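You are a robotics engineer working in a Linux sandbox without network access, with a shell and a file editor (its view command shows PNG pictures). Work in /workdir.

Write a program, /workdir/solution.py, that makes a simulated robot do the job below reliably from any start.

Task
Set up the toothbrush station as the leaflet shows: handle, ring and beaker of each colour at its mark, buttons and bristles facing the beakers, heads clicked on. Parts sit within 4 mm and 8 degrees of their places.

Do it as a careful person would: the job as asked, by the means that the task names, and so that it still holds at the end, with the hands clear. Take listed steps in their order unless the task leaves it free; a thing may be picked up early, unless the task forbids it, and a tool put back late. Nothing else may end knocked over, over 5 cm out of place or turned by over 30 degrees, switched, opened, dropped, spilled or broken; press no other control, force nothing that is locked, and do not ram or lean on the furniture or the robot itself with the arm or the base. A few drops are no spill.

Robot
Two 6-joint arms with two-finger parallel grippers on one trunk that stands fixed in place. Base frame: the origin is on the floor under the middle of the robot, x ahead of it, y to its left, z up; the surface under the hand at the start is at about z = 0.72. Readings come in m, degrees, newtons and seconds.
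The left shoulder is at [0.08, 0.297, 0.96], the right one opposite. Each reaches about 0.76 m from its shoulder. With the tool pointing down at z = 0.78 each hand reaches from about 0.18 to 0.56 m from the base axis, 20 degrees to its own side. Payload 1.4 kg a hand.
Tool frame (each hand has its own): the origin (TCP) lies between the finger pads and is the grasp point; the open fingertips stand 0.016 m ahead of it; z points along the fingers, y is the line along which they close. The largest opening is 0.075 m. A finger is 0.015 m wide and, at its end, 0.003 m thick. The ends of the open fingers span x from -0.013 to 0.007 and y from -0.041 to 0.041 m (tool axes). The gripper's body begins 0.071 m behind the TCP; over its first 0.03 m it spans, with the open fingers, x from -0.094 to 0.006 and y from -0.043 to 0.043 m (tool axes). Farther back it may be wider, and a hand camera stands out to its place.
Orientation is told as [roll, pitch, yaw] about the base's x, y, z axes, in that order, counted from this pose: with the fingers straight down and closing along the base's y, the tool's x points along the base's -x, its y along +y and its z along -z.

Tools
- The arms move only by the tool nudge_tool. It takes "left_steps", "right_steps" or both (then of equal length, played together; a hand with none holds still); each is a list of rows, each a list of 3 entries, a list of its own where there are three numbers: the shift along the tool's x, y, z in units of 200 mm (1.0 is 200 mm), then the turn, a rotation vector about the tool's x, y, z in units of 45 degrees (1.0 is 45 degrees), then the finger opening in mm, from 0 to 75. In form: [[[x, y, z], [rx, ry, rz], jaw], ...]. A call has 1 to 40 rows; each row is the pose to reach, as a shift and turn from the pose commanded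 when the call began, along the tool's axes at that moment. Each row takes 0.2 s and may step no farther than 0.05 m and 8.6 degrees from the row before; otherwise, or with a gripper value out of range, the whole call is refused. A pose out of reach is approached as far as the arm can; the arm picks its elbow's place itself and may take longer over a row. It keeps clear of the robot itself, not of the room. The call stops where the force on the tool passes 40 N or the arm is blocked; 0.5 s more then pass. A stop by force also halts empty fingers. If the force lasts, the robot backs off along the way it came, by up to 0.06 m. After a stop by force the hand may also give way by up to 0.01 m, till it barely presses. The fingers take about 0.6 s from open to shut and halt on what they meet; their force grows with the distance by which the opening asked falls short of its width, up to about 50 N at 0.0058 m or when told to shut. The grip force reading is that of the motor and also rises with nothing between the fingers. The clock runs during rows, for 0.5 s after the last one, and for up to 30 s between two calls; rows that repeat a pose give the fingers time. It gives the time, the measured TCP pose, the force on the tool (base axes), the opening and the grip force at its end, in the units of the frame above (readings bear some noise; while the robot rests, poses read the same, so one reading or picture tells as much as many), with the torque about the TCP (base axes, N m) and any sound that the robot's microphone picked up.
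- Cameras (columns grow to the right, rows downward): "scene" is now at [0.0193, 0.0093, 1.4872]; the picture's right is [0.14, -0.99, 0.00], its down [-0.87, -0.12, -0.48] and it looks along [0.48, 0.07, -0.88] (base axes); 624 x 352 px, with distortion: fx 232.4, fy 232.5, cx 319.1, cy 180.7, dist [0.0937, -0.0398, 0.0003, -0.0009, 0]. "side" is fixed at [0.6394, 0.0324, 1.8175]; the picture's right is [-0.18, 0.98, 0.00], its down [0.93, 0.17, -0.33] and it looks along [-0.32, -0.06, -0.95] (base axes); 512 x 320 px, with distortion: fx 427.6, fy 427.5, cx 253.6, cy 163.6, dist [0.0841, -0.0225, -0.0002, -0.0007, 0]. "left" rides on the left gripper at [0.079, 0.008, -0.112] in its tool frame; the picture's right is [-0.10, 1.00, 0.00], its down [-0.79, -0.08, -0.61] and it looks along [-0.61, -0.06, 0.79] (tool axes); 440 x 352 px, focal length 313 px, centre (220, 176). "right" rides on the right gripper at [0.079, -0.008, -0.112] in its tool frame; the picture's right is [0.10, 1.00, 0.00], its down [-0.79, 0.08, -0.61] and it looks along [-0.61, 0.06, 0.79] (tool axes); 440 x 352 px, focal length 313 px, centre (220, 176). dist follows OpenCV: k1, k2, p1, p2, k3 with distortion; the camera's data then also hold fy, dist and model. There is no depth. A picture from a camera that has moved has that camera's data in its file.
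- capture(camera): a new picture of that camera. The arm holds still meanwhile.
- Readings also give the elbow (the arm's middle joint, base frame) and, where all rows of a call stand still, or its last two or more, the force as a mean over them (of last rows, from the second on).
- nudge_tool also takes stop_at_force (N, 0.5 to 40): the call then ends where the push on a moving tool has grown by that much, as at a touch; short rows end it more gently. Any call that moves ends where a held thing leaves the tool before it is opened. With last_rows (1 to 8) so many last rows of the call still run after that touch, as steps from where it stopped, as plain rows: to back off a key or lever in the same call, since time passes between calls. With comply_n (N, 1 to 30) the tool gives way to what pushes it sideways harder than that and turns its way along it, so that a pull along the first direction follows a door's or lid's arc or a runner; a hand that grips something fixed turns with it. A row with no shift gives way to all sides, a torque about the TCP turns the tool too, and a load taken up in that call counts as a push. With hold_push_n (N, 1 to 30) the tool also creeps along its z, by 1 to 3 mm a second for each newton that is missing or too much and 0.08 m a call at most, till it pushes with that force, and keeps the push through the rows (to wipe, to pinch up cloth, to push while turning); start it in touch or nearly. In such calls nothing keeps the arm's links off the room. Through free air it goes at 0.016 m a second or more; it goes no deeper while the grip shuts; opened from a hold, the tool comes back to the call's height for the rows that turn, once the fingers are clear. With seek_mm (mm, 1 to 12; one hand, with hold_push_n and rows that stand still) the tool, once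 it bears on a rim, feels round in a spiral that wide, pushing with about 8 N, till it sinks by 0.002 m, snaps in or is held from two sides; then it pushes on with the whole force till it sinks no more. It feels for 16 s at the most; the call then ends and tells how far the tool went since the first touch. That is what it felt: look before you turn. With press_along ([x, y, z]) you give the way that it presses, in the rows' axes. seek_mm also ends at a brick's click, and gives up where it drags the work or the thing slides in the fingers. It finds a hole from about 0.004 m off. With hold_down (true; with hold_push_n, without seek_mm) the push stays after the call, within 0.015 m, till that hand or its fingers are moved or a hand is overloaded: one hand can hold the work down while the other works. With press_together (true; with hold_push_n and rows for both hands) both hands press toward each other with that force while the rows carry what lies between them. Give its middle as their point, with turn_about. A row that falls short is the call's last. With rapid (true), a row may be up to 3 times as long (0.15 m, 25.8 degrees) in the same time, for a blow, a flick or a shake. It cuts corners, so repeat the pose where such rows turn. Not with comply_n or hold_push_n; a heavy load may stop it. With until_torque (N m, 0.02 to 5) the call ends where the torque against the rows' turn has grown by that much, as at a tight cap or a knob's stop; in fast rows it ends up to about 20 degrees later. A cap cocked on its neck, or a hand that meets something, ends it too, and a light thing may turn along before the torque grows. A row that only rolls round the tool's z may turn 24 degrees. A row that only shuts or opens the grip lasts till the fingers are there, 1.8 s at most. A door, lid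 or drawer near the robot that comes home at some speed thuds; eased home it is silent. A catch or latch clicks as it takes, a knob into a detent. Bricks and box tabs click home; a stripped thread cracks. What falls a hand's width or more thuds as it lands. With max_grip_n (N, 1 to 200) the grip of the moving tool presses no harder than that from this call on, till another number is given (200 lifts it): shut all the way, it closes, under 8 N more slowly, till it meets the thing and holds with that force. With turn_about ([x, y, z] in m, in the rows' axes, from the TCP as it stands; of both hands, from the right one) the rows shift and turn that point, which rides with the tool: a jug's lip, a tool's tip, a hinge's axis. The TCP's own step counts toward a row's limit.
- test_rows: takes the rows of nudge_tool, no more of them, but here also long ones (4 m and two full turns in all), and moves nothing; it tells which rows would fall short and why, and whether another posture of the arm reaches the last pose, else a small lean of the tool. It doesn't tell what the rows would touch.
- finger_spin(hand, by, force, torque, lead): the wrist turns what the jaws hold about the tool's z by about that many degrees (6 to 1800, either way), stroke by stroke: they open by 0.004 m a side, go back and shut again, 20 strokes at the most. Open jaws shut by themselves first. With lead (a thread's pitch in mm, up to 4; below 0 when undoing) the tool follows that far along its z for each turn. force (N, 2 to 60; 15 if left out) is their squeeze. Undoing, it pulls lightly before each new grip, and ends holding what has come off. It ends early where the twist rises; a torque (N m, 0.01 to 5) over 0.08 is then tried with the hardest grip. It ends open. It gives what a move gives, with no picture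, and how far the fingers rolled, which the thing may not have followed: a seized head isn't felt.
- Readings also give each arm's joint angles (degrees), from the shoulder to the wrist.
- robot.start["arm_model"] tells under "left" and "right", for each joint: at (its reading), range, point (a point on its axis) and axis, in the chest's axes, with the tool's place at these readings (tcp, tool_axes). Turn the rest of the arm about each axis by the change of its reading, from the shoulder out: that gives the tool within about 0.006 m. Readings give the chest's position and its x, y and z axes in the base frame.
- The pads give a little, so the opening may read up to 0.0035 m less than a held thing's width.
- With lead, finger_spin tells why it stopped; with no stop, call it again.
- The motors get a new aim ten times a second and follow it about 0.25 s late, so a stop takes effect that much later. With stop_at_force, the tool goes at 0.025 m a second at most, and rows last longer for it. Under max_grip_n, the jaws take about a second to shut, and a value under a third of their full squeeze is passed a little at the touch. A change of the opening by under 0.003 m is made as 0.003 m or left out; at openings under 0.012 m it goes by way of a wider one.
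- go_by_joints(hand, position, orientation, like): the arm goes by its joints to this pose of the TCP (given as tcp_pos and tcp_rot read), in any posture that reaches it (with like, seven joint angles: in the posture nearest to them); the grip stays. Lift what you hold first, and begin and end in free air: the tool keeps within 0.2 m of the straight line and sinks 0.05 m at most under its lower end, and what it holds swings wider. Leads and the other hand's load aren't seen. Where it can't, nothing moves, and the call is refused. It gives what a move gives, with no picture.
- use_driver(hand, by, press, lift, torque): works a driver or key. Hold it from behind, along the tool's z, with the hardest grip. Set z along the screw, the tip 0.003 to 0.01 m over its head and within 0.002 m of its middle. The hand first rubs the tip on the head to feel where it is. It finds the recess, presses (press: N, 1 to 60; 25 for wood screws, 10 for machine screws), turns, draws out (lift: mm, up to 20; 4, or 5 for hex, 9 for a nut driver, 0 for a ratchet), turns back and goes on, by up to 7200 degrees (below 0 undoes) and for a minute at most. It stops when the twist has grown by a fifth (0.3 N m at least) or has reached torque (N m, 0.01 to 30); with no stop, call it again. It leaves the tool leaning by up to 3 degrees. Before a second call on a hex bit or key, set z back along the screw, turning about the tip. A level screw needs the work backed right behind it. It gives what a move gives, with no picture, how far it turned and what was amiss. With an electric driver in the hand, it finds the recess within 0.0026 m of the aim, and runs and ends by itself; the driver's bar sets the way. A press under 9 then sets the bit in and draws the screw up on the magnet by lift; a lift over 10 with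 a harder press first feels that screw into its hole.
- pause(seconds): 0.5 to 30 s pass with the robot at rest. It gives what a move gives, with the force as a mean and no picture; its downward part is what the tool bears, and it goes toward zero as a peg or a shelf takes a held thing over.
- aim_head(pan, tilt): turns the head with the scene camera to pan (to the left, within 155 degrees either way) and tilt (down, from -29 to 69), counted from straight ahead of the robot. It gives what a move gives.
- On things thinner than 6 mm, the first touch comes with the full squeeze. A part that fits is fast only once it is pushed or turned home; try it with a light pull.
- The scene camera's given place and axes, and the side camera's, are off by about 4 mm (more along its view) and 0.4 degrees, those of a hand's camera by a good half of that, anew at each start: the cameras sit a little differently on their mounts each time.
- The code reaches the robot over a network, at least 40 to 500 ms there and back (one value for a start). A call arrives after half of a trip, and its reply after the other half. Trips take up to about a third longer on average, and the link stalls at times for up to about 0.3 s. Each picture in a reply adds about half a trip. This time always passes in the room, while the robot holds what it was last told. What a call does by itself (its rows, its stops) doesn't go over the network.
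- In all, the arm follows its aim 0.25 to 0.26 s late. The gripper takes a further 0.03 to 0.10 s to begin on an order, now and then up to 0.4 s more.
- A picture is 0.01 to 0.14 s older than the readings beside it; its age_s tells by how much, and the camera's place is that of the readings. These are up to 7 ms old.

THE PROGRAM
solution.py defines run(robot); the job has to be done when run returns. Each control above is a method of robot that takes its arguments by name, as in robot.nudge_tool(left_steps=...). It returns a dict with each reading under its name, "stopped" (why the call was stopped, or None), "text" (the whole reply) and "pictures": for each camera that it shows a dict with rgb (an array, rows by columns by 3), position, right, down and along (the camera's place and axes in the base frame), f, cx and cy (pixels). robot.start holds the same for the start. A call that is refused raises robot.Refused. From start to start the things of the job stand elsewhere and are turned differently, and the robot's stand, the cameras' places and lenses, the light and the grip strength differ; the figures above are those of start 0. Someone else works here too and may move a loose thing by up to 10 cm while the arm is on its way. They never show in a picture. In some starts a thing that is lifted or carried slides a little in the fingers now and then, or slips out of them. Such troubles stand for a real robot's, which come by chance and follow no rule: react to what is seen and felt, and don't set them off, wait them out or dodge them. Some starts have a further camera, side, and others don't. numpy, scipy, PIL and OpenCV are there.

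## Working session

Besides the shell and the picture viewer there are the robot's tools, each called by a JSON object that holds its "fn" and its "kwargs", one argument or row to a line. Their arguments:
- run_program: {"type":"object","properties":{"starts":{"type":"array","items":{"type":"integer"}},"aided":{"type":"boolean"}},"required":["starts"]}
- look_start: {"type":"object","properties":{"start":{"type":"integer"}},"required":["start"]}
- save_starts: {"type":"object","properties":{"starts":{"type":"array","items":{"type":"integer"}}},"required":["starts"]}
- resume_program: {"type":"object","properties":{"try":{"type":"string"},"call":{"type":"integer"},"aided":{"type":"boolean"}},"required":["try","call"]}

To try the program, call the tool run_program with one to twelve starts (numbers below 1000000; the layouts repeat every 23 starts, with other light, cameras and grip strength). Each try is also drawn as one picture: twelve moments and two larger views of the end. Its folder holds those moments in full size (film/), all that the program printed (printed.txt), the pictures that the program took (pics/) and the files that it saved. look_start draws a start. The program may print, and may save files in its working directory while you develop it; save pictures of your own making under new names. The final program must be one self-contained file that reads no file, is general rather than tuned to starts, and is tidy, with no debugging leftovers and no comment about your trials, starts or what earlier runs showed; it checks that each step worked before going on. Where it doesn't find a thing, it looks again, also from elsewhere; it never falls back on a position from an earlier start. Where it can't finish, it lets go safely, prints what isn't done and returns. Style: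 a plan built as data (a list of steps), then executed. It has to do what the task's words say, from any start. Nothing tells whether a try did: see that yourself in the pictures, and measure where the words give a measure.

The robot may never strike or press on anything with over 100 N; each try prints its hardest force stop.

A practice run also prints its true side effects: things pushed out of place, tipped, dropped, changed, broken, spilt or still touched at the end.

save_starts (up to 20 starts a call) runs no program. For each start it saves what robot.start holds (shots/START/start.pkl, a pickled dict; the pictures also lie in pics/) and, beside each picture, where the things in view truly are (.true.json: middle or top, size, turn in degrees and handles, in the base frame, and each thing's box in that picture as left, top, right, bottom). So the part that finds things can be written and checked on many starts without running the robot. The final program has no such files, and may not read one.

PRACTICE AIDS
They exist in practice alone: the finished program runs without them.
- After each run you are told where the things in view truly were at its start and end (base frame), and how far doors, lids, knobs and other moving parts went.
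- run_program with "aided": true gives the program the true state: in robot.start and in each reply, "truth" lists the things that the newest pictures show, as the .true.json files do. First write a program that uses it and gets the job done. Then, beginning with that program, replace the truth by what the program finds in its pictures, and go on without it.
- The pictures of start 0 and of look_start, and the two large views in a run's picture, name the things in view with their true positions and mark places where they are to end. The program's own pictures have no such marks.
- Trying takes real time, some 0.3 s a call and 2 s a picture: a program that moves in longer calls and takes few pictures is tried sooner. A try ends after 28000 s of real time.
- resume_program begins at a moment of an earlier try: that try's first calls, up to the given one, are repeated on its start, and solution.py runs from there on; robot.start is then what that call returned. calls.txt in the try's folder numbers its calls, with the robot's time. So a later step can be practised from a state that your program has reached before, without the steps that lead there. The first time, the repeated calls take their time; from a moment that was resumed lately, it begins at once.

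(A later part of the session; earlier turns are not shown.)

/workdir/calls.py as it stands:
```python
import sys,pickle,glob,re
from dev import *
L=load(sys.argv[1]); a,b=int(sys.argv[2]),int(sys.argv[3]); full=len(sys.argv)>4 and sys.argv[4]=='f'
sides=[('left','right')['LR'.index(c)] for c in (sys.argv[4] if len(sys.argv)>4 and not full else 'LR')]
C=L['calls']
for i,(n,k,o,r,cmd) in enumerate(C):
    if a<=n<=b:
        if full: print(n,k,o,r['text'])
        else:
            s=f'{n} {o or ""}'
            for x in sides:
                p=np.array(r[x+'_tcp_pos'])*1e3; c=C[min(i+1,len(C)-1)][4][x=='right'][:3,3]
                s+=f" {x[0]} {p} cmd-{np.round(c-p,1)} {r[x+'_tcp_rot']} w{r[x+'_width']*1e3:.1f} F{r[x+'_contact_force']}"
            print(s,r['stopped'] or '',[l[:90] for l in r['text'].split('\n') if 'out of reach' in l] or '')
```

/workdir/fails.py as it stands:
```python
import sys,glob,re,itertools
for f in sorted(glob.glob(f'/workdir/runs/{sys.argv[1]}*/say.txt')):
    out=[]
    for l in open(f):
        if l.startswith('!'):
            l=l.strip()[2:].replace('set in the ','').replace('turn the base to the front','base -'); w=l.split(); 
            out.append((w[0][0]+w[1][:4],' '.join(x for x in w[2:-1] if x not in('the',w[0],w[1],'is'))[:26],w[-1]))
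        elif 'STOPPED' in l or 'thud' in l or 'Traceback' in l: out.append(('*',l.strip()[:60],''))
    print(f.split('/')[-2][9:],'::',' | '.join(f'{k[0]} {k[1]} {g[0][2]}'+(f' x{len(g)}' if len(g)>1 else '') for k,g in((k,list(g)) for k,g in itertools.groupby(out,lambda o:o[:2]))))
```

{"fn": "run_program", "kwargs": {
  "starts": [302,303,304,306,307,308,310,315,316,317,319,320],
  "aided": true
}}

```text
start 302: the program ran to its end; ended at 1683 s after 753 calls; force stops 0; side effects: none; picture: runs/037_start302/film.png
truly, at the start (base frame, m): toothbrush station base middle [0.532, 0.045, 0.737], turned 61.0 degrees; blue brush handle middle [0.62, 0.334, 0.796], turned -90.0 degrees; blue marker ring middle [0.4, 0.42, 0.729], turned 125.0 degrees; pink brush handle middle [0.62, 0.458, 0.796], turned -90.0 degrees; pink marker ring middle [0.483, 0.262, 0.729], turned -115.0 degrees; green brush handle middle [0.62, 0.272, 0.796], turned -90.0 degrees; green marker ring middle [0.491, 0.45, 0.729], turned 93.0 degrees; yellow brush handle middle [0.62, 0.396, 0.796], turned -90.0 degrees; yellow marker ring middle [0.411, 0.328, 0.729], turned -18.0 degrees; blue rinsing beaker middle [0.526, -0.319, 0.764], turned -92.0 degrees; pink rinsing beaker middle [0.434, -0.206, 0.764], turned -92.0 degrees; green rinsing beaker middle [0.529, -0.209, 0.764], turned -92.0 degrees; yellow rinsing beaker middle [0.431, -0.316, 0.764], turned -92.0 degrees; mint toothpaste dispenser middle [0.619, -0.341, 0.779], turned -92.0 degrees; sand timer middle [0.621, -0.267, 0.766], turned -92.0 degrees; orange toothpaste dispenser middle [0.623, -0.192, 0.779], turned -92.0 degrees
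truly, at the end (base frame, m): toothbrush station base middle [0.451, 0.05, 0.737], turned -90.0 degrees; blue brush handle middle [0.491, 0.161, 0.801], turned -90.0 degrees; blue marker ring middle [0.492, 0.161, 0.85], turned 118.0 degrees; pink brush handle middle [0.491, 0.087, 0.801], turned -90.0 degrees; green brush handle middle [0.491, 0.014, 0.801], turned -90.0 degrees; green marker ring middle [0.491, 0.013, 0.85], turned 62.0 degrees; yellow brush handle middle [0.491, -0.06, 0.801], turned -90.0 degrees; yellow marker ring middle [0.492, -0.06, 0.85], turned -28.0 degrees; blue rinsing beaker middle [0.424, 0.161, 0.769], turned -105.0 degrees; pink rinsing beaker middle [0.424, 0.089, 0.769], turned -59.0 degrees; green rinsing beaker middle [0.424, 0.013, 0.769], turned -78.0 degrees; yellow rinsing beaker middle [0.424, -0.06, 0.769], turned -60.0 degrees; mint toothpaste dispenser middle [0.492, 0.124, 0.784], turned -101.0 degrees; sand timer middle [0.492, 0.051, 0.771], turned -140.0 degrees; orange toothpaste dispenser middle [0.491, -0.023, 0.784], turned -65.0 degrees; brush head middle [0.489, -0.06, 0.889], turned -90.0 degrees
real 2066s cpu 111s

start 303: the program ran to its end; ended at 1753 s after 730 calls; force stops 0; side effects: none; picture: runs/037_start303/film.png
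truly, at the start (base frame, m): toothbrush station base middle [0.41, -0.101, 0.737], turned -139.0 degrees; blue brush handle middle [0.52, 0.184, 0.796], turned -90.0 degrees; blue marker ring middle [0.312, 0.245, 0.729], turned -132.0 degrees; pink brush handle middle [0.52, 0.308, 0.796], turned -90.0 degrees; pink marker ring middle [0.32, 0.125, 0.729], turned -172.0 degrees; green brush handle middle [0.52, 0.122, 0.796], turned -90.0 degrees; green marker ring middle [0.316, 0.309, 0.729], turned -55.0 degrees; yellow brush handle middle [0.52, 0.246, 0.796], turned -90.0 degrees; yellow marker ring middle [0.358, 0.158, 0.729], turned -54.0 degrees; blue rinsing beaker middle [0.435, -0.47, 0.764], turned -90.0 degrees; pink rinsing beaker middle [0.34, -0.36, 0.764], turned -90.0 degrees; green rinsing beaker middle [0.435, -0.36, 0.764], turned -90.0 degrees; yellow rinsing beaker middle [0.34, -0.47, 0.764], turned -90.0 degrees; mint toothpaste dispenser middle [0.528, -0.49, 0.779], turned -90.0 degrees; sand timer middle [0.528, -0.415, 0.766], turned -90.0 degrees; orange toothpaste dispenser middle [0.528, -0.34, 0.779], turned -90.0 degrees
truly, at the end (base frame, m): toothbrush station base middle [0.352, -0.081, 0.737], turned -89.0 degrees; blue brush handle middle [0.391, 0.031, 0.801], turned -89.0 degrees; blue marker ring middle [0.391, 0.03, 0.85], turned -82.0 degrees; pink brush handle middle [0.392, -0.044, 0.801], turned -90.0 degrees; pink marker ring middle [0.392, -0.044, 0.85], turned -161.0 degrees; green brush handle middle [0.393, -0.118, 0.801], turned -89.0 degrees; green marker ring middle [0.392, -0.118, 0.85], turned -16.0 degrees; yellow brush handle middle [0.393, -0.192, 0.801], turned -89.0 degrees; yellow marker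 ring middle [0.393, -0.191, 0.85], turned -113.0 degrees; blue rinsing beaker middle [0.324, 0.03, 0.769], turned -59.0 degrees; pink rinsing beaker middle [0.325, -0.045, 0.769], turned -91.0 degrees; green rinsing beaker middle [0.326, -0.118, 0.769], turned -41.0 degrees; yellow rinsing beaker middle [0.326, -0.192, 0.769], turned -21.0 degrees; mint toothpaste dispenser middle [0.392, -0.007, 0.784], turned -99.0 degrees; sand timer middle [0.393, -0.08, 0.771], turned -25.0 degrees; orange toothpaste dispenser middle [0.393, -0.155, 0.784], turned -75.0 degrees
real 2215s cpu 138s

start 304: the program ran to its end; ended at 1663 s after 742 calls; force stops 0; side effects: none; picture: runs/037_start304/film.png
truly, at the start (base frame, m): toothbrush station base middle [0.541, 0.043, 0.737], turned -86.0 degrees; blue brush handle middle [0.57, 0.334, 0.796], turned -90.0 degrees; blue marker ring middle [0.438, 0.372, 0.729], turned 5.0 degrees; pink brush handle middle [0.57, 0.458, 0.796], turned -90.0 degrees; pink marker ring middle [0.416, 0.263, 0.729], turned -54.0 degrees; green brush handle middle [0.57, 0.272, 0.796], turned -90.0 degrees; green marker ring middle [0.367, 0.466, 0.729], turned 47.0 degrees; yellow brush handle middle [0.57, 0.396, 0.796], turned -90.0 degrees; yellow marker ring middle [0.364, 0.315, 0.729], turned 95.0 degrees; blue rinsing beaker middle [0.483, -0.319, 0.764], turned -88.0 degrees; pink rinsing beaker middle [0.384, -0.213, 0.764], turned -88.0 degrees; green rinsing beaker middle [0.479, -0.209, 0.764], turned -88.0 degrees; yellow rinsing beaker middle [0.388, -0.323, 0.764], turned -88.0 degrees; mint toothpaste dispenser middle [0.577, -0.336, 0.779], turned -88.0 degrees; sand timer middle [0.574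, -0.261, 0.766], turned -88.0 degrees; orange toothpaste dispenser middle [0.571, -0.186, 0.779], turned -88.0 degrees
truly, at the end (base frame, m): toothbrush station base middle [0.457, 0.051, 0.737], turned -89.0 degrees; blue brush handle middle [0.495, 0.163, 0.801], turned -89.0 degrees; blue marker ring middle [0.495, 0.163, 0.85], turned 6.0 degrees; pink brush handle middle [0.497, 0.089, 0.801], turned -89.0 degrees; pink marker ring middle [0.497, 0.09, 0.85], turned -39.0 degrees; green brush handle middle [0.498, 0.015, 0.801], turned -89.0 degrees; yellow brush handle middle [0.5, -0.059, 0.801], turned -89.0 degrees; yellow marker ring middle [0.5, -0.059, 0.85], turned 136.0 degrees; blue rinsing beaker middle [0.427, 0.161, 0.769], turned -103.0 degrees; pink rinsing beaker middle [0.43, 0.087, 0.769], turned -126.0 degrees; green rinsing beaker middle [0.431, 0.015, 0.769], turned -49.0 degrees; yellow rinsing beaker middle [0.433, -0.059, 0.769], turned -104.0 degrees; mint toothpaste dispenser middle [0.496, 0.127, 0.784], turned -108.0 degrees; sand timer middle [0.498, 0.053, 0.771], turned -135.0 degrees; orange toothpaste dispenser middle [0.5, -0.021, 0.784], turned -68.0 degrees; brush head middle [0.497, -0.059, 0.889], turned -90.0 degrees
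real 2082s cpu 110s

start 306: the program ran to its end; ended at 2037 s after 851 calls; force stops 0; side effects: none; picture: runs/037_start306/film.png
truly, at the start (base frame, m): toothbrush station base middle [0.522, 0.01, 0.737], turned 94.0 degrees; blue brush handle middle [0.57, 0.284, 0.796], turned -90.0 degrees; blue marker ring middle [0.435, 0.332, 0.729], turned 178.0 degrees; pink brush handle middle [0.57, 0.408, 0.796], turned -90.0 degrees; pink marker ring middle [0.36, 0.242, 0.729], turned 95.0 degrees; green brush handle middle [0.57, 0.222, 0.796], turned -90.0 degrees; green marker ring middle [0.355, 0.396, 0.729], turned 22.0 degrees; yellow brush handle middle [0.57, 0.346, 0.796], turned -90.0 degrees; yellow marker ring middle [0.347, 0.305, 0.729], turned 166.0 degrees; blue rinsing beaker middle [0.475, -0.368, 0.764], turned -90.0 degrees; pink rinsing beaker middle [0.38, -0.258, 0.764], turned -90.0 degrees; green rinsing beaker middle [0.475, -0.258, 0.764], turned -90.0 degrees; yellow rinsing beaker middle [0.38, -0.368, 0.764], turned -90.0 degrees; mint toothpaste dispenser middle [0.568, -0.388, 0.779], turned -90.0 degrees; sand timer middle [0.568, -0.313, 0.766], turned -90.0 degrees; orange toothpaste dispenser middle [0.567, -0.238, 0.779], turned -90.0 degrees
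truly, at the end (base frame, m): toothbrush station base middle [0.46, 0.01, 0.737], turned -89.0 degrees; blue brush handle middle [0.499, 0.121, 0.801], turned -90.0 degrees; pink brush handle middle [0.5, 0.047, 0.801], turned -89.0 degrees; green brush handle middle [0.5, -0.027, 0.801], turned -90.0 degrees; yellow brush handle middle [0.501, -0.101, 0.801], turned -89.0 degrees; yellow marker ring middle [0.501, -0.101, 0.85], turned 102.0 degrees; blue rinsing beaker middle [0.432, 0.12, 0.769], turned -108.0 degrees; pink rinsing beaker middle [0.432, 0.046, 0.769], turned -109.0 degrees; green rinsing beaker middle [0.433, -0.027, 0.769], turned -48.0 degrees; yellow rinsing beaker middle [0.435, -0.101, 0.769], turned -99.0 degrees; mint toothpaste dispenser middle [0.5, 0.084, 0.784], turned -105.0 degrees; sand timer middle [0.501, 0.011, 0.771], turned -136.0 degrees; orange toothpaste dispenser middle [0.501, -0.063, 0.784], turned -73.0 degrees; brush head middle [0.498, -0.027, 0.889], turned -90.0 degrees; brush head middle [0.497, 0.047, 0.889], turned -88.0 degrees; brush head middle [0.497, 0.121, 0.889], turned -90.0 degrees
real 2602s cpu 111s

start 307: the program ran to its end; ended at 1769 s after 748 calls; force stops 0; side effects: none; picture: runs/037_start307/film.png
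truly, at the start (base frame, m): toothbrush station base middle [0.514, 0.111, 0.737], turned -91.0 degrees; blue brush handle middle [0.62, 0.384, 0.796], turned -90.0 degrees; blue marker ring middle [0.486, 0.467, 0.729], turned 70.0 degrees; pink brush handle middle [0.62, 0.508, 0.796], turned -90.0 degrees; pink marker ring middle [0.44, 0.322, 0.729], turned -90.0 degrees; green brush handle middle [0.62, 0.322, 0.796], turned -90.0 degrees; green marker ring middle [0.484, 0.503, 0.729], turned -11.0 degrees; yellow brush handle middle [0.62, 0.446, 0.796], turned -90.0 degrees; yellow marker ring middle [0.424, 0.362, 0.729], turned 102.0 degrees; blue rinsing beaker middle [0.533, -0.27, 0.764], turned -87.0 degrees; pink rinsing beaker middle [0.433, -0.164, 0.764], turned -87.0 degrees; green rinsing beaker middle [0.528, -0.16, 0.764], turned -87.0 degrees; yellow rinsing beaker middle [0.438, -0.274, 0.764], turned -87.0 degrees; mint toothpaste dispenser middle [0.627, -0.286, 0.779], turned -87.0 degrees; sand timer middle [0.623, -0.211, 0.766], turned -87.0 degrees; orange toothpaste dispenser middle [0.62, -0.136, 0.779], turned -87.0 degrees
truly, at the end (base frame, m): toothbrush station base middle [0.459, 0.115, 0.737], turned -90.0 degrees; blue brush handle middle [0.498, 0.227, 0.801], turned -90.0 degrees; blue marker ring middle [0.498, 0.227, 0.85], turned 115.0 degrees; pink brush handle middle [0.499, 0.152, 0.801], turned -90.0 degrees; pink marker ring middle [0.499, 0.152, 0.85], turned -73.0 degrees; green brush handle middle [0.499, 0.079, 0.801], turned -90.0 degrees; green marker ring middle [0.499, 0.079, 0.85], turned -25.0 degrees; yellow brush handle middle [0.5, 0.005, 0.801], turned -90.0 degrees; yellow marker ring middle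 [0.5, 0.005, 0.85], turned 113.0 degrees; blue rinsing beaker middle [0.431, 0.227, 0.769], turned -92.0 degrees; pink rinsing beaker middle [0.432, 0.152, 0.769], turned -72.0 degrees; green rinsing beaker middle [0.432, 0.078, 0.769], turned -52.0 degrees; yellow rinsing beaker middle [0.433, 0.003, 0.769], turned -49.0 degrees; mint toothpaste dispenser middle [0.499, 0.19, 0.784], turned -129.0 degrees; sand timer middle [0.5, 0.116, 0.771], turned -138.0 degrees; orange toothpaste dispenser middle [0.5, 0.042, 0.784], turned -69.0 degrees
real 2294s cpu 112s

start 308: the program ran to its end; ended at 669 s after 547 calls; force stops 0; side effects: station base is still touched; picture: runs/037_start308/film.png
truly, at the start (base frame, m): toothbrush station base middle [0.505, 0.104, 0.737], turned -100.0 degrees; blue brush handle middle [0.62, 0.384, 0.796], turned -90.0 degrees; blue marker ring middle [0.44, 0.446, 0.729], turned -90.0 degrees; pink brush handle middle [0.62, 0.508, 0.796], turned -90.0 degrees; pink marker ring middle [0.402, 0.349, 0.729], turned -89.0 degrees; green brush handle middle [0.62, 0.322, 0.796], turned -90.0 degrees; green marker ring middle [0.483, 0.485, 0.729], turned 25.0 degrees; yellow brush handle middle [0.62, 0.446, 0.796], turned -90.0 degrees; yellow marker ring middle [0.468, 0.401, 0.729], turned -70.0 degrees; blue rinsing beaker middle [0.535, -0.27, 0.764], turned -90.0 degrees; pink rinsing beaker middle [0.44, -0.16, 0.764], turned -90.0 degrees; green rinsing beaker middle [0.535, -0.16, 0.764], turned -90.0 degrees; yellow rinsing beaker middle [0.44, -0.27, 0.764], turned -90.0 degrees; mint toothpaste dispenser middle [0.628, -0.29, 0.779], turned -90.0 degrees; sand timer middle [0.628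, -0.215, 0.766], turned -90.0 degrees; orange toothpaste dispenser middle [0.628, -0.14, 0.779], turned -90.0 degrees
truly, at the end (base frame, m): toothbrush station base middle [0.314, 0.365, 0.977], turned 7.0 degrees; blue brush handle middle [0.618, 0.386, 0.796], turned -91.0 degrees; pink brush handle middle [0.621, 0.51, 0.796], turned -91.0 degrees; pink marker ring middle [0.4, 0.355, 0.729], turned -90.0 degrees; green brush handle middle [0.617, 0.324, 0.796], turned -91.0 degrees; yellow brush handle middle [0.619, 0.448, 0.796], turned -91.0 degrees; yellow marker ring middle [0.467, 0.406, 0.729], turned -71.0 degrees; blue rinsing beaker middle [0.535, -0.27, 0.764], turned -90.0 degrees; pink rinsing beaker middle [0.44, -0.16, 0.764], turned -90.0 degrees; green rinsing beaker middle [0.535, -0.16, 0.764], turned -90.0 degrees; yellow rinsing beaker middle [0.44, -0.27, 0.764], turned -90.0 degrees; mint toothpaste dispenser middle [0.628, -0.29, 0.779], turned -90.0 degrees; sand timer middle [0.628, -0.215, 0.766], turned -90.0 degrees; orange toothpaste dispenser middle [0.628, -0.14, 0.779], turned -90.0 degrees; brush head middle [0.523, 0.512, 0.76], turned -91.0 degrees; brush head middle [0.522, 0.45, 0.76], turned -91.0 degrees
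Not done: turn the base to the front (the base is not to be seen)
Not done: set in the blue handle (the base is not to be seen)
Not done: set in the pink handle (the base is not to be seen)
Not done: set in the green handle (the base is not to be seen)
Not done: set in the yellow handle (the base is not to be seen)
Not done: set in the blue ring (its handle is not in place)
Not done: set in the pink ring (its handle is not in place)
Not done: set in the green ring (its handle is not in place)
Not done: set in the yellow ring (its handle is not in place)
Not done: set in the blue head (its ring is not in place)
Not done: set in the pink head (its ring is not in place)
Not done: set in the green head (its ring is not in place)
Not done: set in the yellow head (its ring is not in place)
Not done: set in the mint dispenser (the base is not to be seen)
Not done: set in the orange dispenser (the base is not to be seen)
Not done: set in the sand timer (the base is not to be seen)
Not done: set in the blue beaker (the base is not to be seen)
Not done: set in the pink beaker (the base is not to be seen)
Not done: set in the green beaker (the base is not to be seen)
Not done: set in the yellow beaker (the base is not to be seen)
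real 1100s cpu 160s

start 310: the program ran to its end; ended at 1862 s after 683 calls; force stops 0; side effects: none; picture: runs/037_start310/film.png
truly, at the start (base frame, m): toothbrush station base middle [0.379, 0.076, 0.737], turned -173.0 degrees; blue brush handle middle [0.469, 0.374, 0.796], turned -90.0 degrees; blue marker ring middle [0.255, 0.443, 0.729], turned 149.0 degrees; pink brush handle middle [0.47, 0.498, 0.796], turned -90.0 degrees; pink marker ring middle [0.284, 0.348, 0.729], turned -81.0 degrees; green brush handle middle [0.469, 0.312, 0.796], turned -90.0 degrees; green marker ring middle [0.248, 0.512, 0.729], turned -145.0 degrees; yellow brush handle middle [0.47, 0.436, 0.796], turned -90.0 degrees; yellow marker ring middle [0.331, 0.396, 0.729], turned 49.0 degrees; blue rinsing beaker middle [0.378, -0.267, 0.764], turned -90.0 degrees; pink rinsing beaker middle [0.284, -0.157, 0.764], turned -90.0 degrees; green rinsing beaker middle [0.379, -0.157, 0.764], turned -90.0 degrees; yellow rinsing beaker middle [0.283, -0.267, 0.764], turned -90.0 degrees; mint toothpaste dispenser middle [0.471, -0.288, 0.779], turned -90.0 degrees; sand timer middle [0.471, -0.213, 0.766], turned -90.0 degrees; orange toothpaste dispenser middle [0.472, -0.138, 0.779], turned -90.0 degrees
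truly, at the end (base frame, m): toothbrush station base middle [0.394, 0.094, 0.737], turned -90.0 degrees; blue brush handle middle [0.434, 0.205, 0.801], turned -90.0 degrees; blue marker ring middle [0.434, 0.205, 0.85], turned 159.0 degrees; pink brush handle middle [0.434, 0.131, 0.801], turned -90.0 degrees; pink marker ring middle [0.434, 0.131, 0.85], turned -168.0 degrees; green brush handle middle [0.434, 0.058, 0.801], turned -90.0 degrees; green marker ring middle [0.435, 0.058, 0.85], turned -155.0 degrees; yellow brush handle middle [0.434, -0.016, 0.801], turned -90.0 degrees; yellow marker ring middle [0.435, -0.017, 0.85], turned 71.0 degrees; blue rinsing beaker middle [0.367, 0.206, 0.769], turned -44.0 degrees; pink rinsing beaker middle [0.367, 0.132, 0.769], turned -175.0 degrees; green rinsing beaker middle [0.367, 0.058, 0.769], turned -71.0 degrees; yellow rinsing beaker middle [0.367, -0.017, 0.769], turned -146.0 degrees; mint toothpaste dispenser middle [0.435, 0.169, 0.784], turned -120.0 degrees; sand timer middle [0.435, 0.095, 0.771], turned -139.0 degrees; orange toothpaste dispenser middle [0.435, 0.021, 0.784], turned -70.0 degrees
real 2214s cpu 129s

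start 315: the program ran to its end; ended at 1462 s after 679 calls; force stops 0; side effects: none; picture: runs/037_start315/film.png
truly, at the start (base frame, m): toothbrush station base middle [0.484, -0.004, 0.737], turned -86.0 degrees; blue brush handle middle [0.52, 0.284, 0.796], turned -90.0 degrees; blue marker ring middle [0.298, 0.354, 0.729], turned -180.0 degrees; pink brush handle middle [0.52, 0.408, 0.796], turned -90.0 degrees; pink marker ring middle [0.318, 0.244, 0.729], turned 145.0 degrees; green brush handle middle [0.52, 0.222, 0.796], turned -90.0 degrees; green marker ring middle [0.34, 0.408, 0.729], turned -90.0 degrees; yellow brush handle middle [0.52, 0.346, 0.796], turned -90.0 degrees; yellow marker ring middle [0.366, 0.261, 0.729], turned 65.0 degrees; blue rinsing beaker middle [0.435, -0.37, 0.764], turned -90.0 degrees; pink rinsing beaker middle [0.34, -0.26, 0.764], turned -90.0 degrees; green rinsing beaker middle [0.435, -0.26, 0.764], turned -90.0 degrees; yellow rinsing beaker middle [0.34, -0.37, 0.764], turned -90.0 degrees; mint toothpaste dispenser middle [0.528, -0.39, 0.779], turned -90.0 degrees; sand timer middle [0.528, -0.315, 0.766], turned -90.0 degrees; orange toothpaste dispenser middle [0.528, -0.24, 0.779], turned -90.0 degrees
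truly, at the end (base frame, m): toothbrush station base middle [0.441, 0.008, 0.737], turned -88.0 degrees; blue brush handle middle [0.478, 0.12, 0.801], turned -88.0 degrees; pink brush handle middle [0.48, 0.046, 0.801], turned -88.0 degrees; pink marker ring middle [0.48, 0.046, 0.85], turned 136.0 degrees; green brush handle middle [0.482, -0.028, 0.801], turned -88.0 degrees; yellow brush handle middle [0.485, -0.102, 0.801], turned -88.0 degrees; yellow marker ring middle [0.485, -0.103, 0.85], turned -16.0 degrees; blue rinsing beaker middle [0.41, 0.117, 0.769], turned -112.0 degrees; pink rinsing beaker middle [0.413, 0.044, 0.769], turned -124.0 degrees; green rinsing beaker middle [0.415, -0.03, 0.769], turned -60.0 degrees; yellow rinsing beaker middle [0.418, -0.104, 0.769], turned -83.0 degrees; mint toothpaste dispenser middle [0.479, 0.083, 0.784], turned -101.0 degrees; sand timer middle [0.482, 0.01, 0.771], turned -137.0 degrees; orange toothpaste dispenser middle [0.484, -0.065, 0.784], turned -63.0 degrees; brush head middle [0.483, -0.102, 0.889], turned -86.0 degrees; brush head middle [0.478, 0.046, 0.889], turned -87.0 degrees
real 1874s cpu 101s

start 316: the program ran to its end; ended at 1692 s after 735 calls; force stops 0; side effects: none; picture: runs/037_start316/film.png
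truly, at the start (base frame, m): toothbrush station base middle [0.516, -0.024, 0.737], turned 4.0 degrees; blue brush handle middle [0.618, 0.239, 0.796], turned -90.0 degrees; blue marker ring middle [0.477, 0.294, 0.729], turned 106.0 degrees; pink brush handle middle [0.617, 0.363, 0.796], turned -90.0 degrees; pink marker ring middle [0.424, 0.204, 0.729], turned 14.0 degrees; green brush handle middle [0.618, 0.177, 0.796], turned -90.0 degrees; green marker ring middle [0.46, 0.357, 0.729], turned 38.0 degrees; yellow brush handle middle [0.617, 0.301, 0.796], turned -90.0 degrees; yellow marker ring middle [0.429, 0.248, 0.729], turned -169.0 degrees; blue rinsing beaker middle [0.535, -0.42, 0.764], turned -90.0 degrees; pink rinsing beaker middle [0.44, -0.31, 0.764], turned -90.0 degrees; green rinsing beaker middle [0.535, -0.31, 0.764], turned -90.0 degrees; yellow rinsing beaker middle [0.44, -0.42, 0.764], turned -90.0 degrees; mint toothpaste dispenser middle [0.628, -0.44, 0.779], turned -90.0 degrees; sand timer middle [0.661, -0.352, 0.767], turned 47.0 degrees; orange toothpaste dispenser middle [0.628, -0.29, 0.779], turned -90.0 degrees
truly, at the end (base frame, m): toothbrush station base middle [0.41, -0.029, 0.737], turned -91.0 degrees; blue brush handle middle [0.451, 0.082, 0.801], turned -91.0 degrees; blue marker ring middle [0.451, 0.081, 0.85], turned 95.0 degrees; pink brush handle middle [0.451, 0.008, 0.801], turned -91.0 degrees; pink marker ring middle [0.451, 0.007, 0.85], turned 22.0 degrees; green brush handle middle [0.449, -0.066, 0.801], turned -91.0 degrees; green marker ring middle [0.449, -0.066, 0.85], turned 35.0 degrees; yellow brush handle middle [0.448, -0.14, 0.801], turned -91.0 degrees; yellow marker ring middle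 [0.448, -0.141, 0.85], turned -133.0 degrees; blue rinsing beaker middle [0.384, 0.083, 0.769], turned -116.0 degrees; pink rinsing beaker middle [0.384, 0.009, 0.769], turned -56.0 degrees; green rinsing beaker middle [0.381, -0.065, 0.769], turned -76.0 degrees; yellow rinsing beaker middle [0.381, -0.138, 0.769], turned -76.0 degrees; mint toothpaste dispenser middle [0.452, 0.045, 0.784], turned -100.0 degrees; sand timer middle [0.45, -0.029, 0.771], turned 94.0 degrees; orange toothpaste dispenser middle [0.449, -0.103, 0.784], turned -65.0 degrees
real 2125s cpu 122s

start 317: the program ran to its end; ended at 2000 s after 839 calls; force stops 0; side effects: none; picture: runs/037_start317/film.png
truly, at the start (base frame, m): toothbrush station base middle [0.438, -0.055, 0.737], turned -90.0 degrees; blue brush handle middle [0.47, 0.234, 0.796], turned -90.0 degrees; blue marker ring middle [0.225, 0.268, 0.724], turned -156.0 degrees; pink brush handle middle [0.47, 0.358, 0.796], turned -90.0 degrees; pink marker ring middle [0.335, 0.19, 0.729], turned 117.0 degrees; green brush handle middle [0.47, 0.172, 0.796], turned -90.0 degrees; green marker ring middle [0.25, 0.322, 0.729], turned -126.0 degrees; yellow brush handle middle [0.47, 0.296, 0.796], turned -90.0 degrees; yellow marker ring middle [0.262, 0.231, 0.729], turned 93.0 degrees; blue rinsing beaker middle [0.385, -0.42, 0.764], turned -90.0 degrees; pink rinsing beaker middle [0.29, -0.31, 0.764], turned -90.0 degrees; green rinsing beaker middle [0.385, -0.31, 0.764], turned -90.0 degrees; yellow rinsing beaker middle [0.29, -0.42, 0.764], turned -90.0 degrees; mint toothpaste dispenser middle [0.478, -0.44, 0.779], turned -90.0 degrees; sand timer middle [0.478, -0.365, 0.766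], turned -90.0 degrees; orange toothpaste dispenser middle [0.478, -0.29, 0.779], turned -90.0 degrees
truly, at the end (base frame, m): toothbrush station base middle [0.384, -0.05, 0.737], turned -89.0 degrees; blue brush handle middle [0.424, 0.061, 0.801], turned -89.0 degrees; blue marker ring middle [0.219, 0.337, 0.724], turned -154.0 degrees; pink brush handle middle [0.424, -0.013, 0.801], turned -89.0 degrees; pink marker ring middle [0.423, -0.013, 0.85], turned 151.0 degrees; green brush handle middle [0.424, -0.087, 0.801], turned -89.0 degrees; green marker ring middle [0.424, -0.087, 0.85], turned -113.0 degrees; yellow brush handle middle [0.425, -0.161, 0.801], turned -90.0 degrees; yellow marker ring middle [0.425, -0.161, 0.85], turned 147.0 degrees; blue rinsing beaker middle [0.355, 0.06, 0.769], turned -79.0 degrees; pink rinsing beaker middle [0.357, -0.014, 0.769], turned -113.0 degrees; green rinsing beaker middle [0.358, -0.086, 0.769], turned -139.0 degrees; yellow rinsing beaker middle [0.359, -0.161, 0.769], turned -82.0 degrees; mint toothpaste dispenser middle [0.424, 0.025, 0.784], turned -102.0 degrees; sand timer middle [0.425, -0.049, 0.771], turned -135.0 degrees; orange toothpaste dispenser middle [0.425, -0.123, 0.784], turned -66.0 degrees
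Not done: set in the blue ring (there is no clear grasp of the blue ring)
Not done: set in the blue head (its ring is not in place)
real 2396s cpu 161s

start 319: the program ran to its end; ended at 1756 s after 733 calls; force stops 0; side effects: none; picture: runs/037_start319/film.png
truly, at the start (base frame, m): toothbrush station base middle [0.466, 0.009, 0.737], turned -97.0 degrees; blue brush handle middle [0.57, 0.284, 0.796], turned -90.0 degrees; blue marker ring middle [0.355, 0.36, 0.729], turned -81.0 degrees; pink brush handle middle [0.57, 0.408, 0.796], turned -90.0 degrees; pink marker ring middle [0.389, 0.239, 0.729], turned -111.0 degrees; green brush handle middle [0.57, 0.222, 0.796], turned -90.0 degrees; green marker ring middle [0.41, 0.375, 0.729], turned -76.0 degrees; yellow brush handle middle [0.57, 0.346, 0.796], turned -90.0 degrees; yellow marker ring middle [0.423, 0.3, 0.729], turned 156.0 degrees; blue rinsing beaker middle [0.485, -0.37, 0.764], turned -90.0 degrees; pink rinsing beaker middle [0.39, -0.26, 0.764], turned -90.0 degrees; green rinsing beaker middle [0.485, -0.26, 0.764], turned -90.0 degrees; yellow rinsing beaker middle [0.39, -0.37, 0.764], turned -90.0 degrees; mint toothpaste dispenser middle [0.578, -0.39, 0.779], turned -90.0 degrees; sand timer middle [0.578, -0.315, 0.766], turned -90.0 degrees; orange toothpaste dispenser middle [0.578, -0.24, 0.779], turned -90.0 degrees
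truly, at the end (base frame, m): toothbrush station base middle [0.466, 0.009, 0.737], turned -97.0 degrees; blue brush handle middle [0.52, 0.114, 0.801], turned -98.0 degrees; pink brush handle middle [0.51, 0.041, 0.801], turned -97.0 degrees; pink marker ring middle [0.51, 0.041, 0.85], turned -90.0 degrees; green brush handle middle [0.501, -0.032, 0.801], turned -97.0 degrees; yellow brush handle middle [0.491, -0.106, 0.801], turned -98.0 degrees; yellow marker ring middle [0.491, -0.106, 0.85], turned 133.0 degrees; blue rinsing beaker middle [0.454, 0.123, 0.769], turned -114.0 degrees; pink rinsing beaker middle [0.443, 0.05, 0.769], turned -138.0 degrees; green rinsing beaker middle [0.435, -0.024, 0.769], turned -59.0 degrees; yellow rinsing beaker middle [0.425, -0.097, 0.769], turned -91.0 degrees; mint toothpaste dispenser middle [0.516, 0.078, 0.784], turned -109.0 degrees; sand timer middle [0.507, 0.005, 0.771], turned -143.0 degrees; orange toothpaste dispenser middle [0.497, -0.069, 0.784], turned -76.0 degrees; brush head middle [0.499, -0.032, 0.889], turned -98.0 degrees; brush head middle [0.518, 0.115, 0.889], turned -100.0 degrees
real 2203s cpu 101s

start 320: the program ran to its end; ended at 1762 s after 735 calls; force stops 0; side effects: none; picture: runs/037_start320/film.png
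truly, at the start (base frame, m): toothbrush station base middle [0.465, -0.001, 0.737], turned -109.0 degrees; blue brush handle middle [0.57, 0.284, 0.796], turned -90.0 degrees; blue marker ring middle [0.353, 0.325, 0.729], turned -169.0 degrees; pink brush handle middle [0.57, 0.408, 0.796], turned -90.0 degrees; pink marker ring middle [0.39, 0.222, 0.729], turned -90.0 degrees; green brush handle middle [0.57, 0.222, 0.796], turned -90.0 degrees; green marker ring middle [0.441, 0.418, 0.729], turned -175.0 degrees; yellow brush handle middle [0.57, 0.346, 0.796], turned -90.0 degrees; yellow marker ring middle [0.428, 0.285, 0.729], turned -20.0 degrees; blue rinsing beaker middle [0.485, -0.37, 0.764], turned -90.0 degrees; pink rinsing beaker middle [0.39, -0.26, 0.764], turned -90.0 degrees; green rinsing beaker middle [0.485, -0.26, 0.764], turned -90.0 degrees; yellow rinsing beaker middle [0.39, -0.37, 0.764], turned -90.0 degrees; mint toothpaste dispenser middle [0.578, -0.39, 0.779], turned -90.0 degrees; sand timer middle [0.578, -0.315, 0.766], turned -90.0 degrees; orange toothpaste dispenser middle [0.578, -0.24, 0.779], turned -90.0 degrees
truly, at the end (base frame, m): toothbrush station base middle [0.457, 0.005, 0.737], turned -90.0 degrees; blue brush handle middle [0.497, 0.116, 0.801], turned -90.0 degrees; blue marker ring middle [0.497, 0.116, 0.85], turned -159.0 degrees; pink brush handle middle [0.497, 0.042, 0.801], turned -90.0 degrees; pink marker ring middle [0.496, 0.042, 0.85], turned -91.0 degrees; green brush handle middle [0.497, -0.031, 0.801], turned -90.0 degrees; green marker ring middle [0.497, -0.032, 0.85], turned 175.0 degrees; yellow brush handle middle [0.497, -0.105, 0.801], turned -90.0 degrees; yellow marker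 ring middle [0.497, -0.105, 0.85], turned -46.0 degrees; blue rinsing beaker middle [0.43, 0.116, 0.769], turned -111.0 degrees; pink rinsing beaker middle [0.43, 0.043, 0.769], turned -110.0 degrees; green rinsing beaker middle [0.43, -0.031, 0.769], turned -72.0 degrees; yellow rinsing beaker middle [0.43, -0.105, 0.769], turned -82.0 degrees; mint toothpaste dispenser middle [0.497, 0.08, 0.784], turned -105.0 degrees; sand timer middle [0.498, 0.006, 0.771], turned -142.0 degrees; orange toothpaste dispenser middle [0.498, -0.068, 0.784], turned -68.0 degrees
real 2136s cpu 105s
```

```bash
cd /workdir; python3 fails.py 037
```

```text
302 :: 
303 :: bring no longer where it was #170 | mdisp no longer where it was #508
304 :: 
306 :: bring does not go in #296
307 :: mdisp no longer where it was #525
308 :: * #39 STOPPED stopped in row 24 (left hand): the held thing le  | b- not where it was set down #48 | b- not to be seen #55 x6 | bhand base not to be seen #91 x3 | phand base not to be seen #109 x3 | ghand base not to be seen #127 x3 | yhand base not to be seen #145 x3 | bhand base not to be seen #163 x2 | phand base not to be seen #175 x2 | ghand base not to be seen #187 x2 | yhand base not to be seen #199 x2 | bhand base not to be seen #211 x2 | bring its handle not in place #217 x3 | phand base not to be seen #223 x2 | pring its handle not in place #229 x3 | ghand base not to be seen #235 x2 | gring its handle not in place #241 x3 | yhand base not to be seen #247 x2 | yring its handle not in place #253 x3 | bring its handle not in place #253 x2 | pring its handle not in place #253 x2 | gring its handle not in place #253 x2 | yring its handle not in place #253 x2 | bring its handle not in place #253 x2 | bhead its ring not in place #253 x3 | pring its handle not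 in place #253 x2 | phead its ring not in place #253 x3 | gring its handle not in place #253 x2 | ghead its ring not in place #253 x3 | yring its handle not in place #253 x2 | yhead its ring not in place #253 x3 | bhead its ring not in place #253 x2 | phead its ring not in place #253 x2 | ghead its ring not in place #253 x2 | yhead its ring not in place #253 x2 | mdisp base not to be seen #259 x3 | odisp base not to be seen #277 x3 | stime base not to be seen #295 x3 | bhead its ring not in place #307 x2 | phead its ring not in place #307 x2 | ghead its ring not in place #307 x2 | yhead its ring not in place #307 x2 | mdisp base not to be seen #313 x2 | odisp base not to be seen #325 x2 | stime base not to be seen #337 x2 | bbeak base not to be seen #349 x3 | pbeak base not to be seen #367 x3 | gbeak base not to be seen #385 x3 | ybeak base not to be seen #403 x3 | mdisp base not to be seen #421 x2 | odisp base not to be seen #433 x2 | stime base not to be seen #445 x2 | bbeak base not to be seen #457 x2 | pbeak base not to be seen #469 x2 | gbeak base not to be seen #481 x2 | ybeak base not to be seen #493 x2 | bbeak base not to be seen #505 x2 | pbeak base not to be seen #517 x2 | gbeak base not to be seen #529 x2 | ybeak base not to be seen #541 x2
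310 :: 
315 :: 
316 :: 
317 :: bring did not come along #200 | bring not to be seen #226 | bring there no clear grasp of #254 | gring no longer where it was #300 | gring not to be seen #326 x2 | bring there no clear grasp of #416 x4 | bhead its ring not in place #622 x7
319 :: 
320 :: 
```

```bash
cd /workdir && sed -n '/turn the base/,$p' runs/037_start308/say.txt | head -14 | cut -c1-170; python3 calls.py 037_start308 33 48 L | cut -c1-150; rm -f v/a.png; cp runs/037_start308/film.png v/a.png
```

```text
== turn the base to the front 0 60s
   base grip left 44.0 10 10 [460. 100.] -90.00000000000001
 #34 v13 L: base n863 0.99 x1 d1.4
   width 43.9
   #39 STOPPED stopped in row 24 (left hand): the held thing left the tool; the commanded pose is now the measured one
   carried [479.   83.9 772.8] -89.76162279777175 6.041735777740205
   set [447.9 111.1 722.3] -90.0947658686013 0.29229276994081477
   vantage [-24 320 55 0] [-32 320 45 0] [-48 320 55 0]
 #48 v14 L: base MISS n669 0.09 x14/n657 0.10 x9 d5.7; finger n94 0.96 x5 d0.7; finger n99 0.86 x3 d0.5
! turn the base to the front the base is not where it was set down #48
== turn the base to the front 1 113s
overview False [447.9 111.1 720. ] -90 err [ 129.9 -251.9 -209. ]
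overview False [447.9 111.1 720. ] -90 err [ 129.9 -251.9 -210. ]
overview False [447.9 111.1 720. ] -90 err [ 130.9 -251.9 -210. ]
33  l [549.4 121.9 793.1] cmd-[-0.4 -0.9 -0.3] [-1.3, -34.9, -99.1] w69.9 F[8.9, -1.4, -1.1]  
35  l [549.6 110.9 780.3] cmd-[-1.6 -1.  -3.3] [-0.8, -35.0, -99.5] w69.9 F[4.1, 0.1, 0.1]  
36  l [545.   95.7 756.4] cmd-[ 0.7  0.  -0.2] [-1.1, -35.1, -99.5] w69.9 F[1.2, 0.1, -0.5]  
37  l [545.4  95.9 757.1] cmd-[ 0.6 -0.1 -0.5] [-1.3, -35.0, -99.3] w69.9 F[1.2, 0.1, 0.1]  
38 {'max_grip_n': 200} l [545.3  96.2 756.8] cmd-[ 0.7 -0.4 -0.2] [-1.4, -35.0, -99.2] w43.9 F[-0.4, 0.4, -0.2]  
39  l [515.6  93.2 810.5] cmd-[ 0.9 -0.4 -0.3] [2.8, -39.4, -90.9] w0.0 F[0.2, 0.0, 0.2] stopped in row 24 (left hand): the held thing left the tool; 
40  l [486.1 117.5 761.4] cmd-[-5.6  3.3 -6.2] [0.5, -35.8, -90.2] w0.0 F[-0.9, -0.2, 1.4]  
41  l [486.5 116.4 757.9] cmd-[ 1.8 -0.  -2.6] [-1.6, -34.9, -88.8] w0.0 F[-1.5, -0.3, 1.9]  
42  l [495.8 115.4 758.7] cmd-[-7.5  1.  -3.4] [0.8, -35.1, -90.2] w16.6 F[3.6, -0.8, -0.4]  
43  l [478.9 169.6 775. ] cmd-[ 15.6 -15.1  41. ] [-2.8, -30.4, -88.8] w16.9 F[-4.7, -0.4, -12.6]  
44  l [355.6 154.9 856. ] cmd-[ 4.8 -9.1 24.8] [0.8, -3.3, -23.5] w16.9 F[-3.1, 1.0, -13.4]  
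45  l [355.1 153.9 857.4] cmd-[ 0.9 -0.4 -0.3] [0.8, -3.4, -23.8] w16.9 F[-4.3, 1.4, -13.2]  
46  l [327.9 177.4 860.2] cmd-[14.  -6.2  1.1] [-1.3, -13.4, -31.5] w16.9 F[-3.1, 2.3, -14.1]  
47  l [328.4 178.6 860.5] cmd-[ 2.2 -1.1 -0.2] [-1.2, -13.3, -31.0] w16.9 F[-5.6, 0.9, -13.4]  
```

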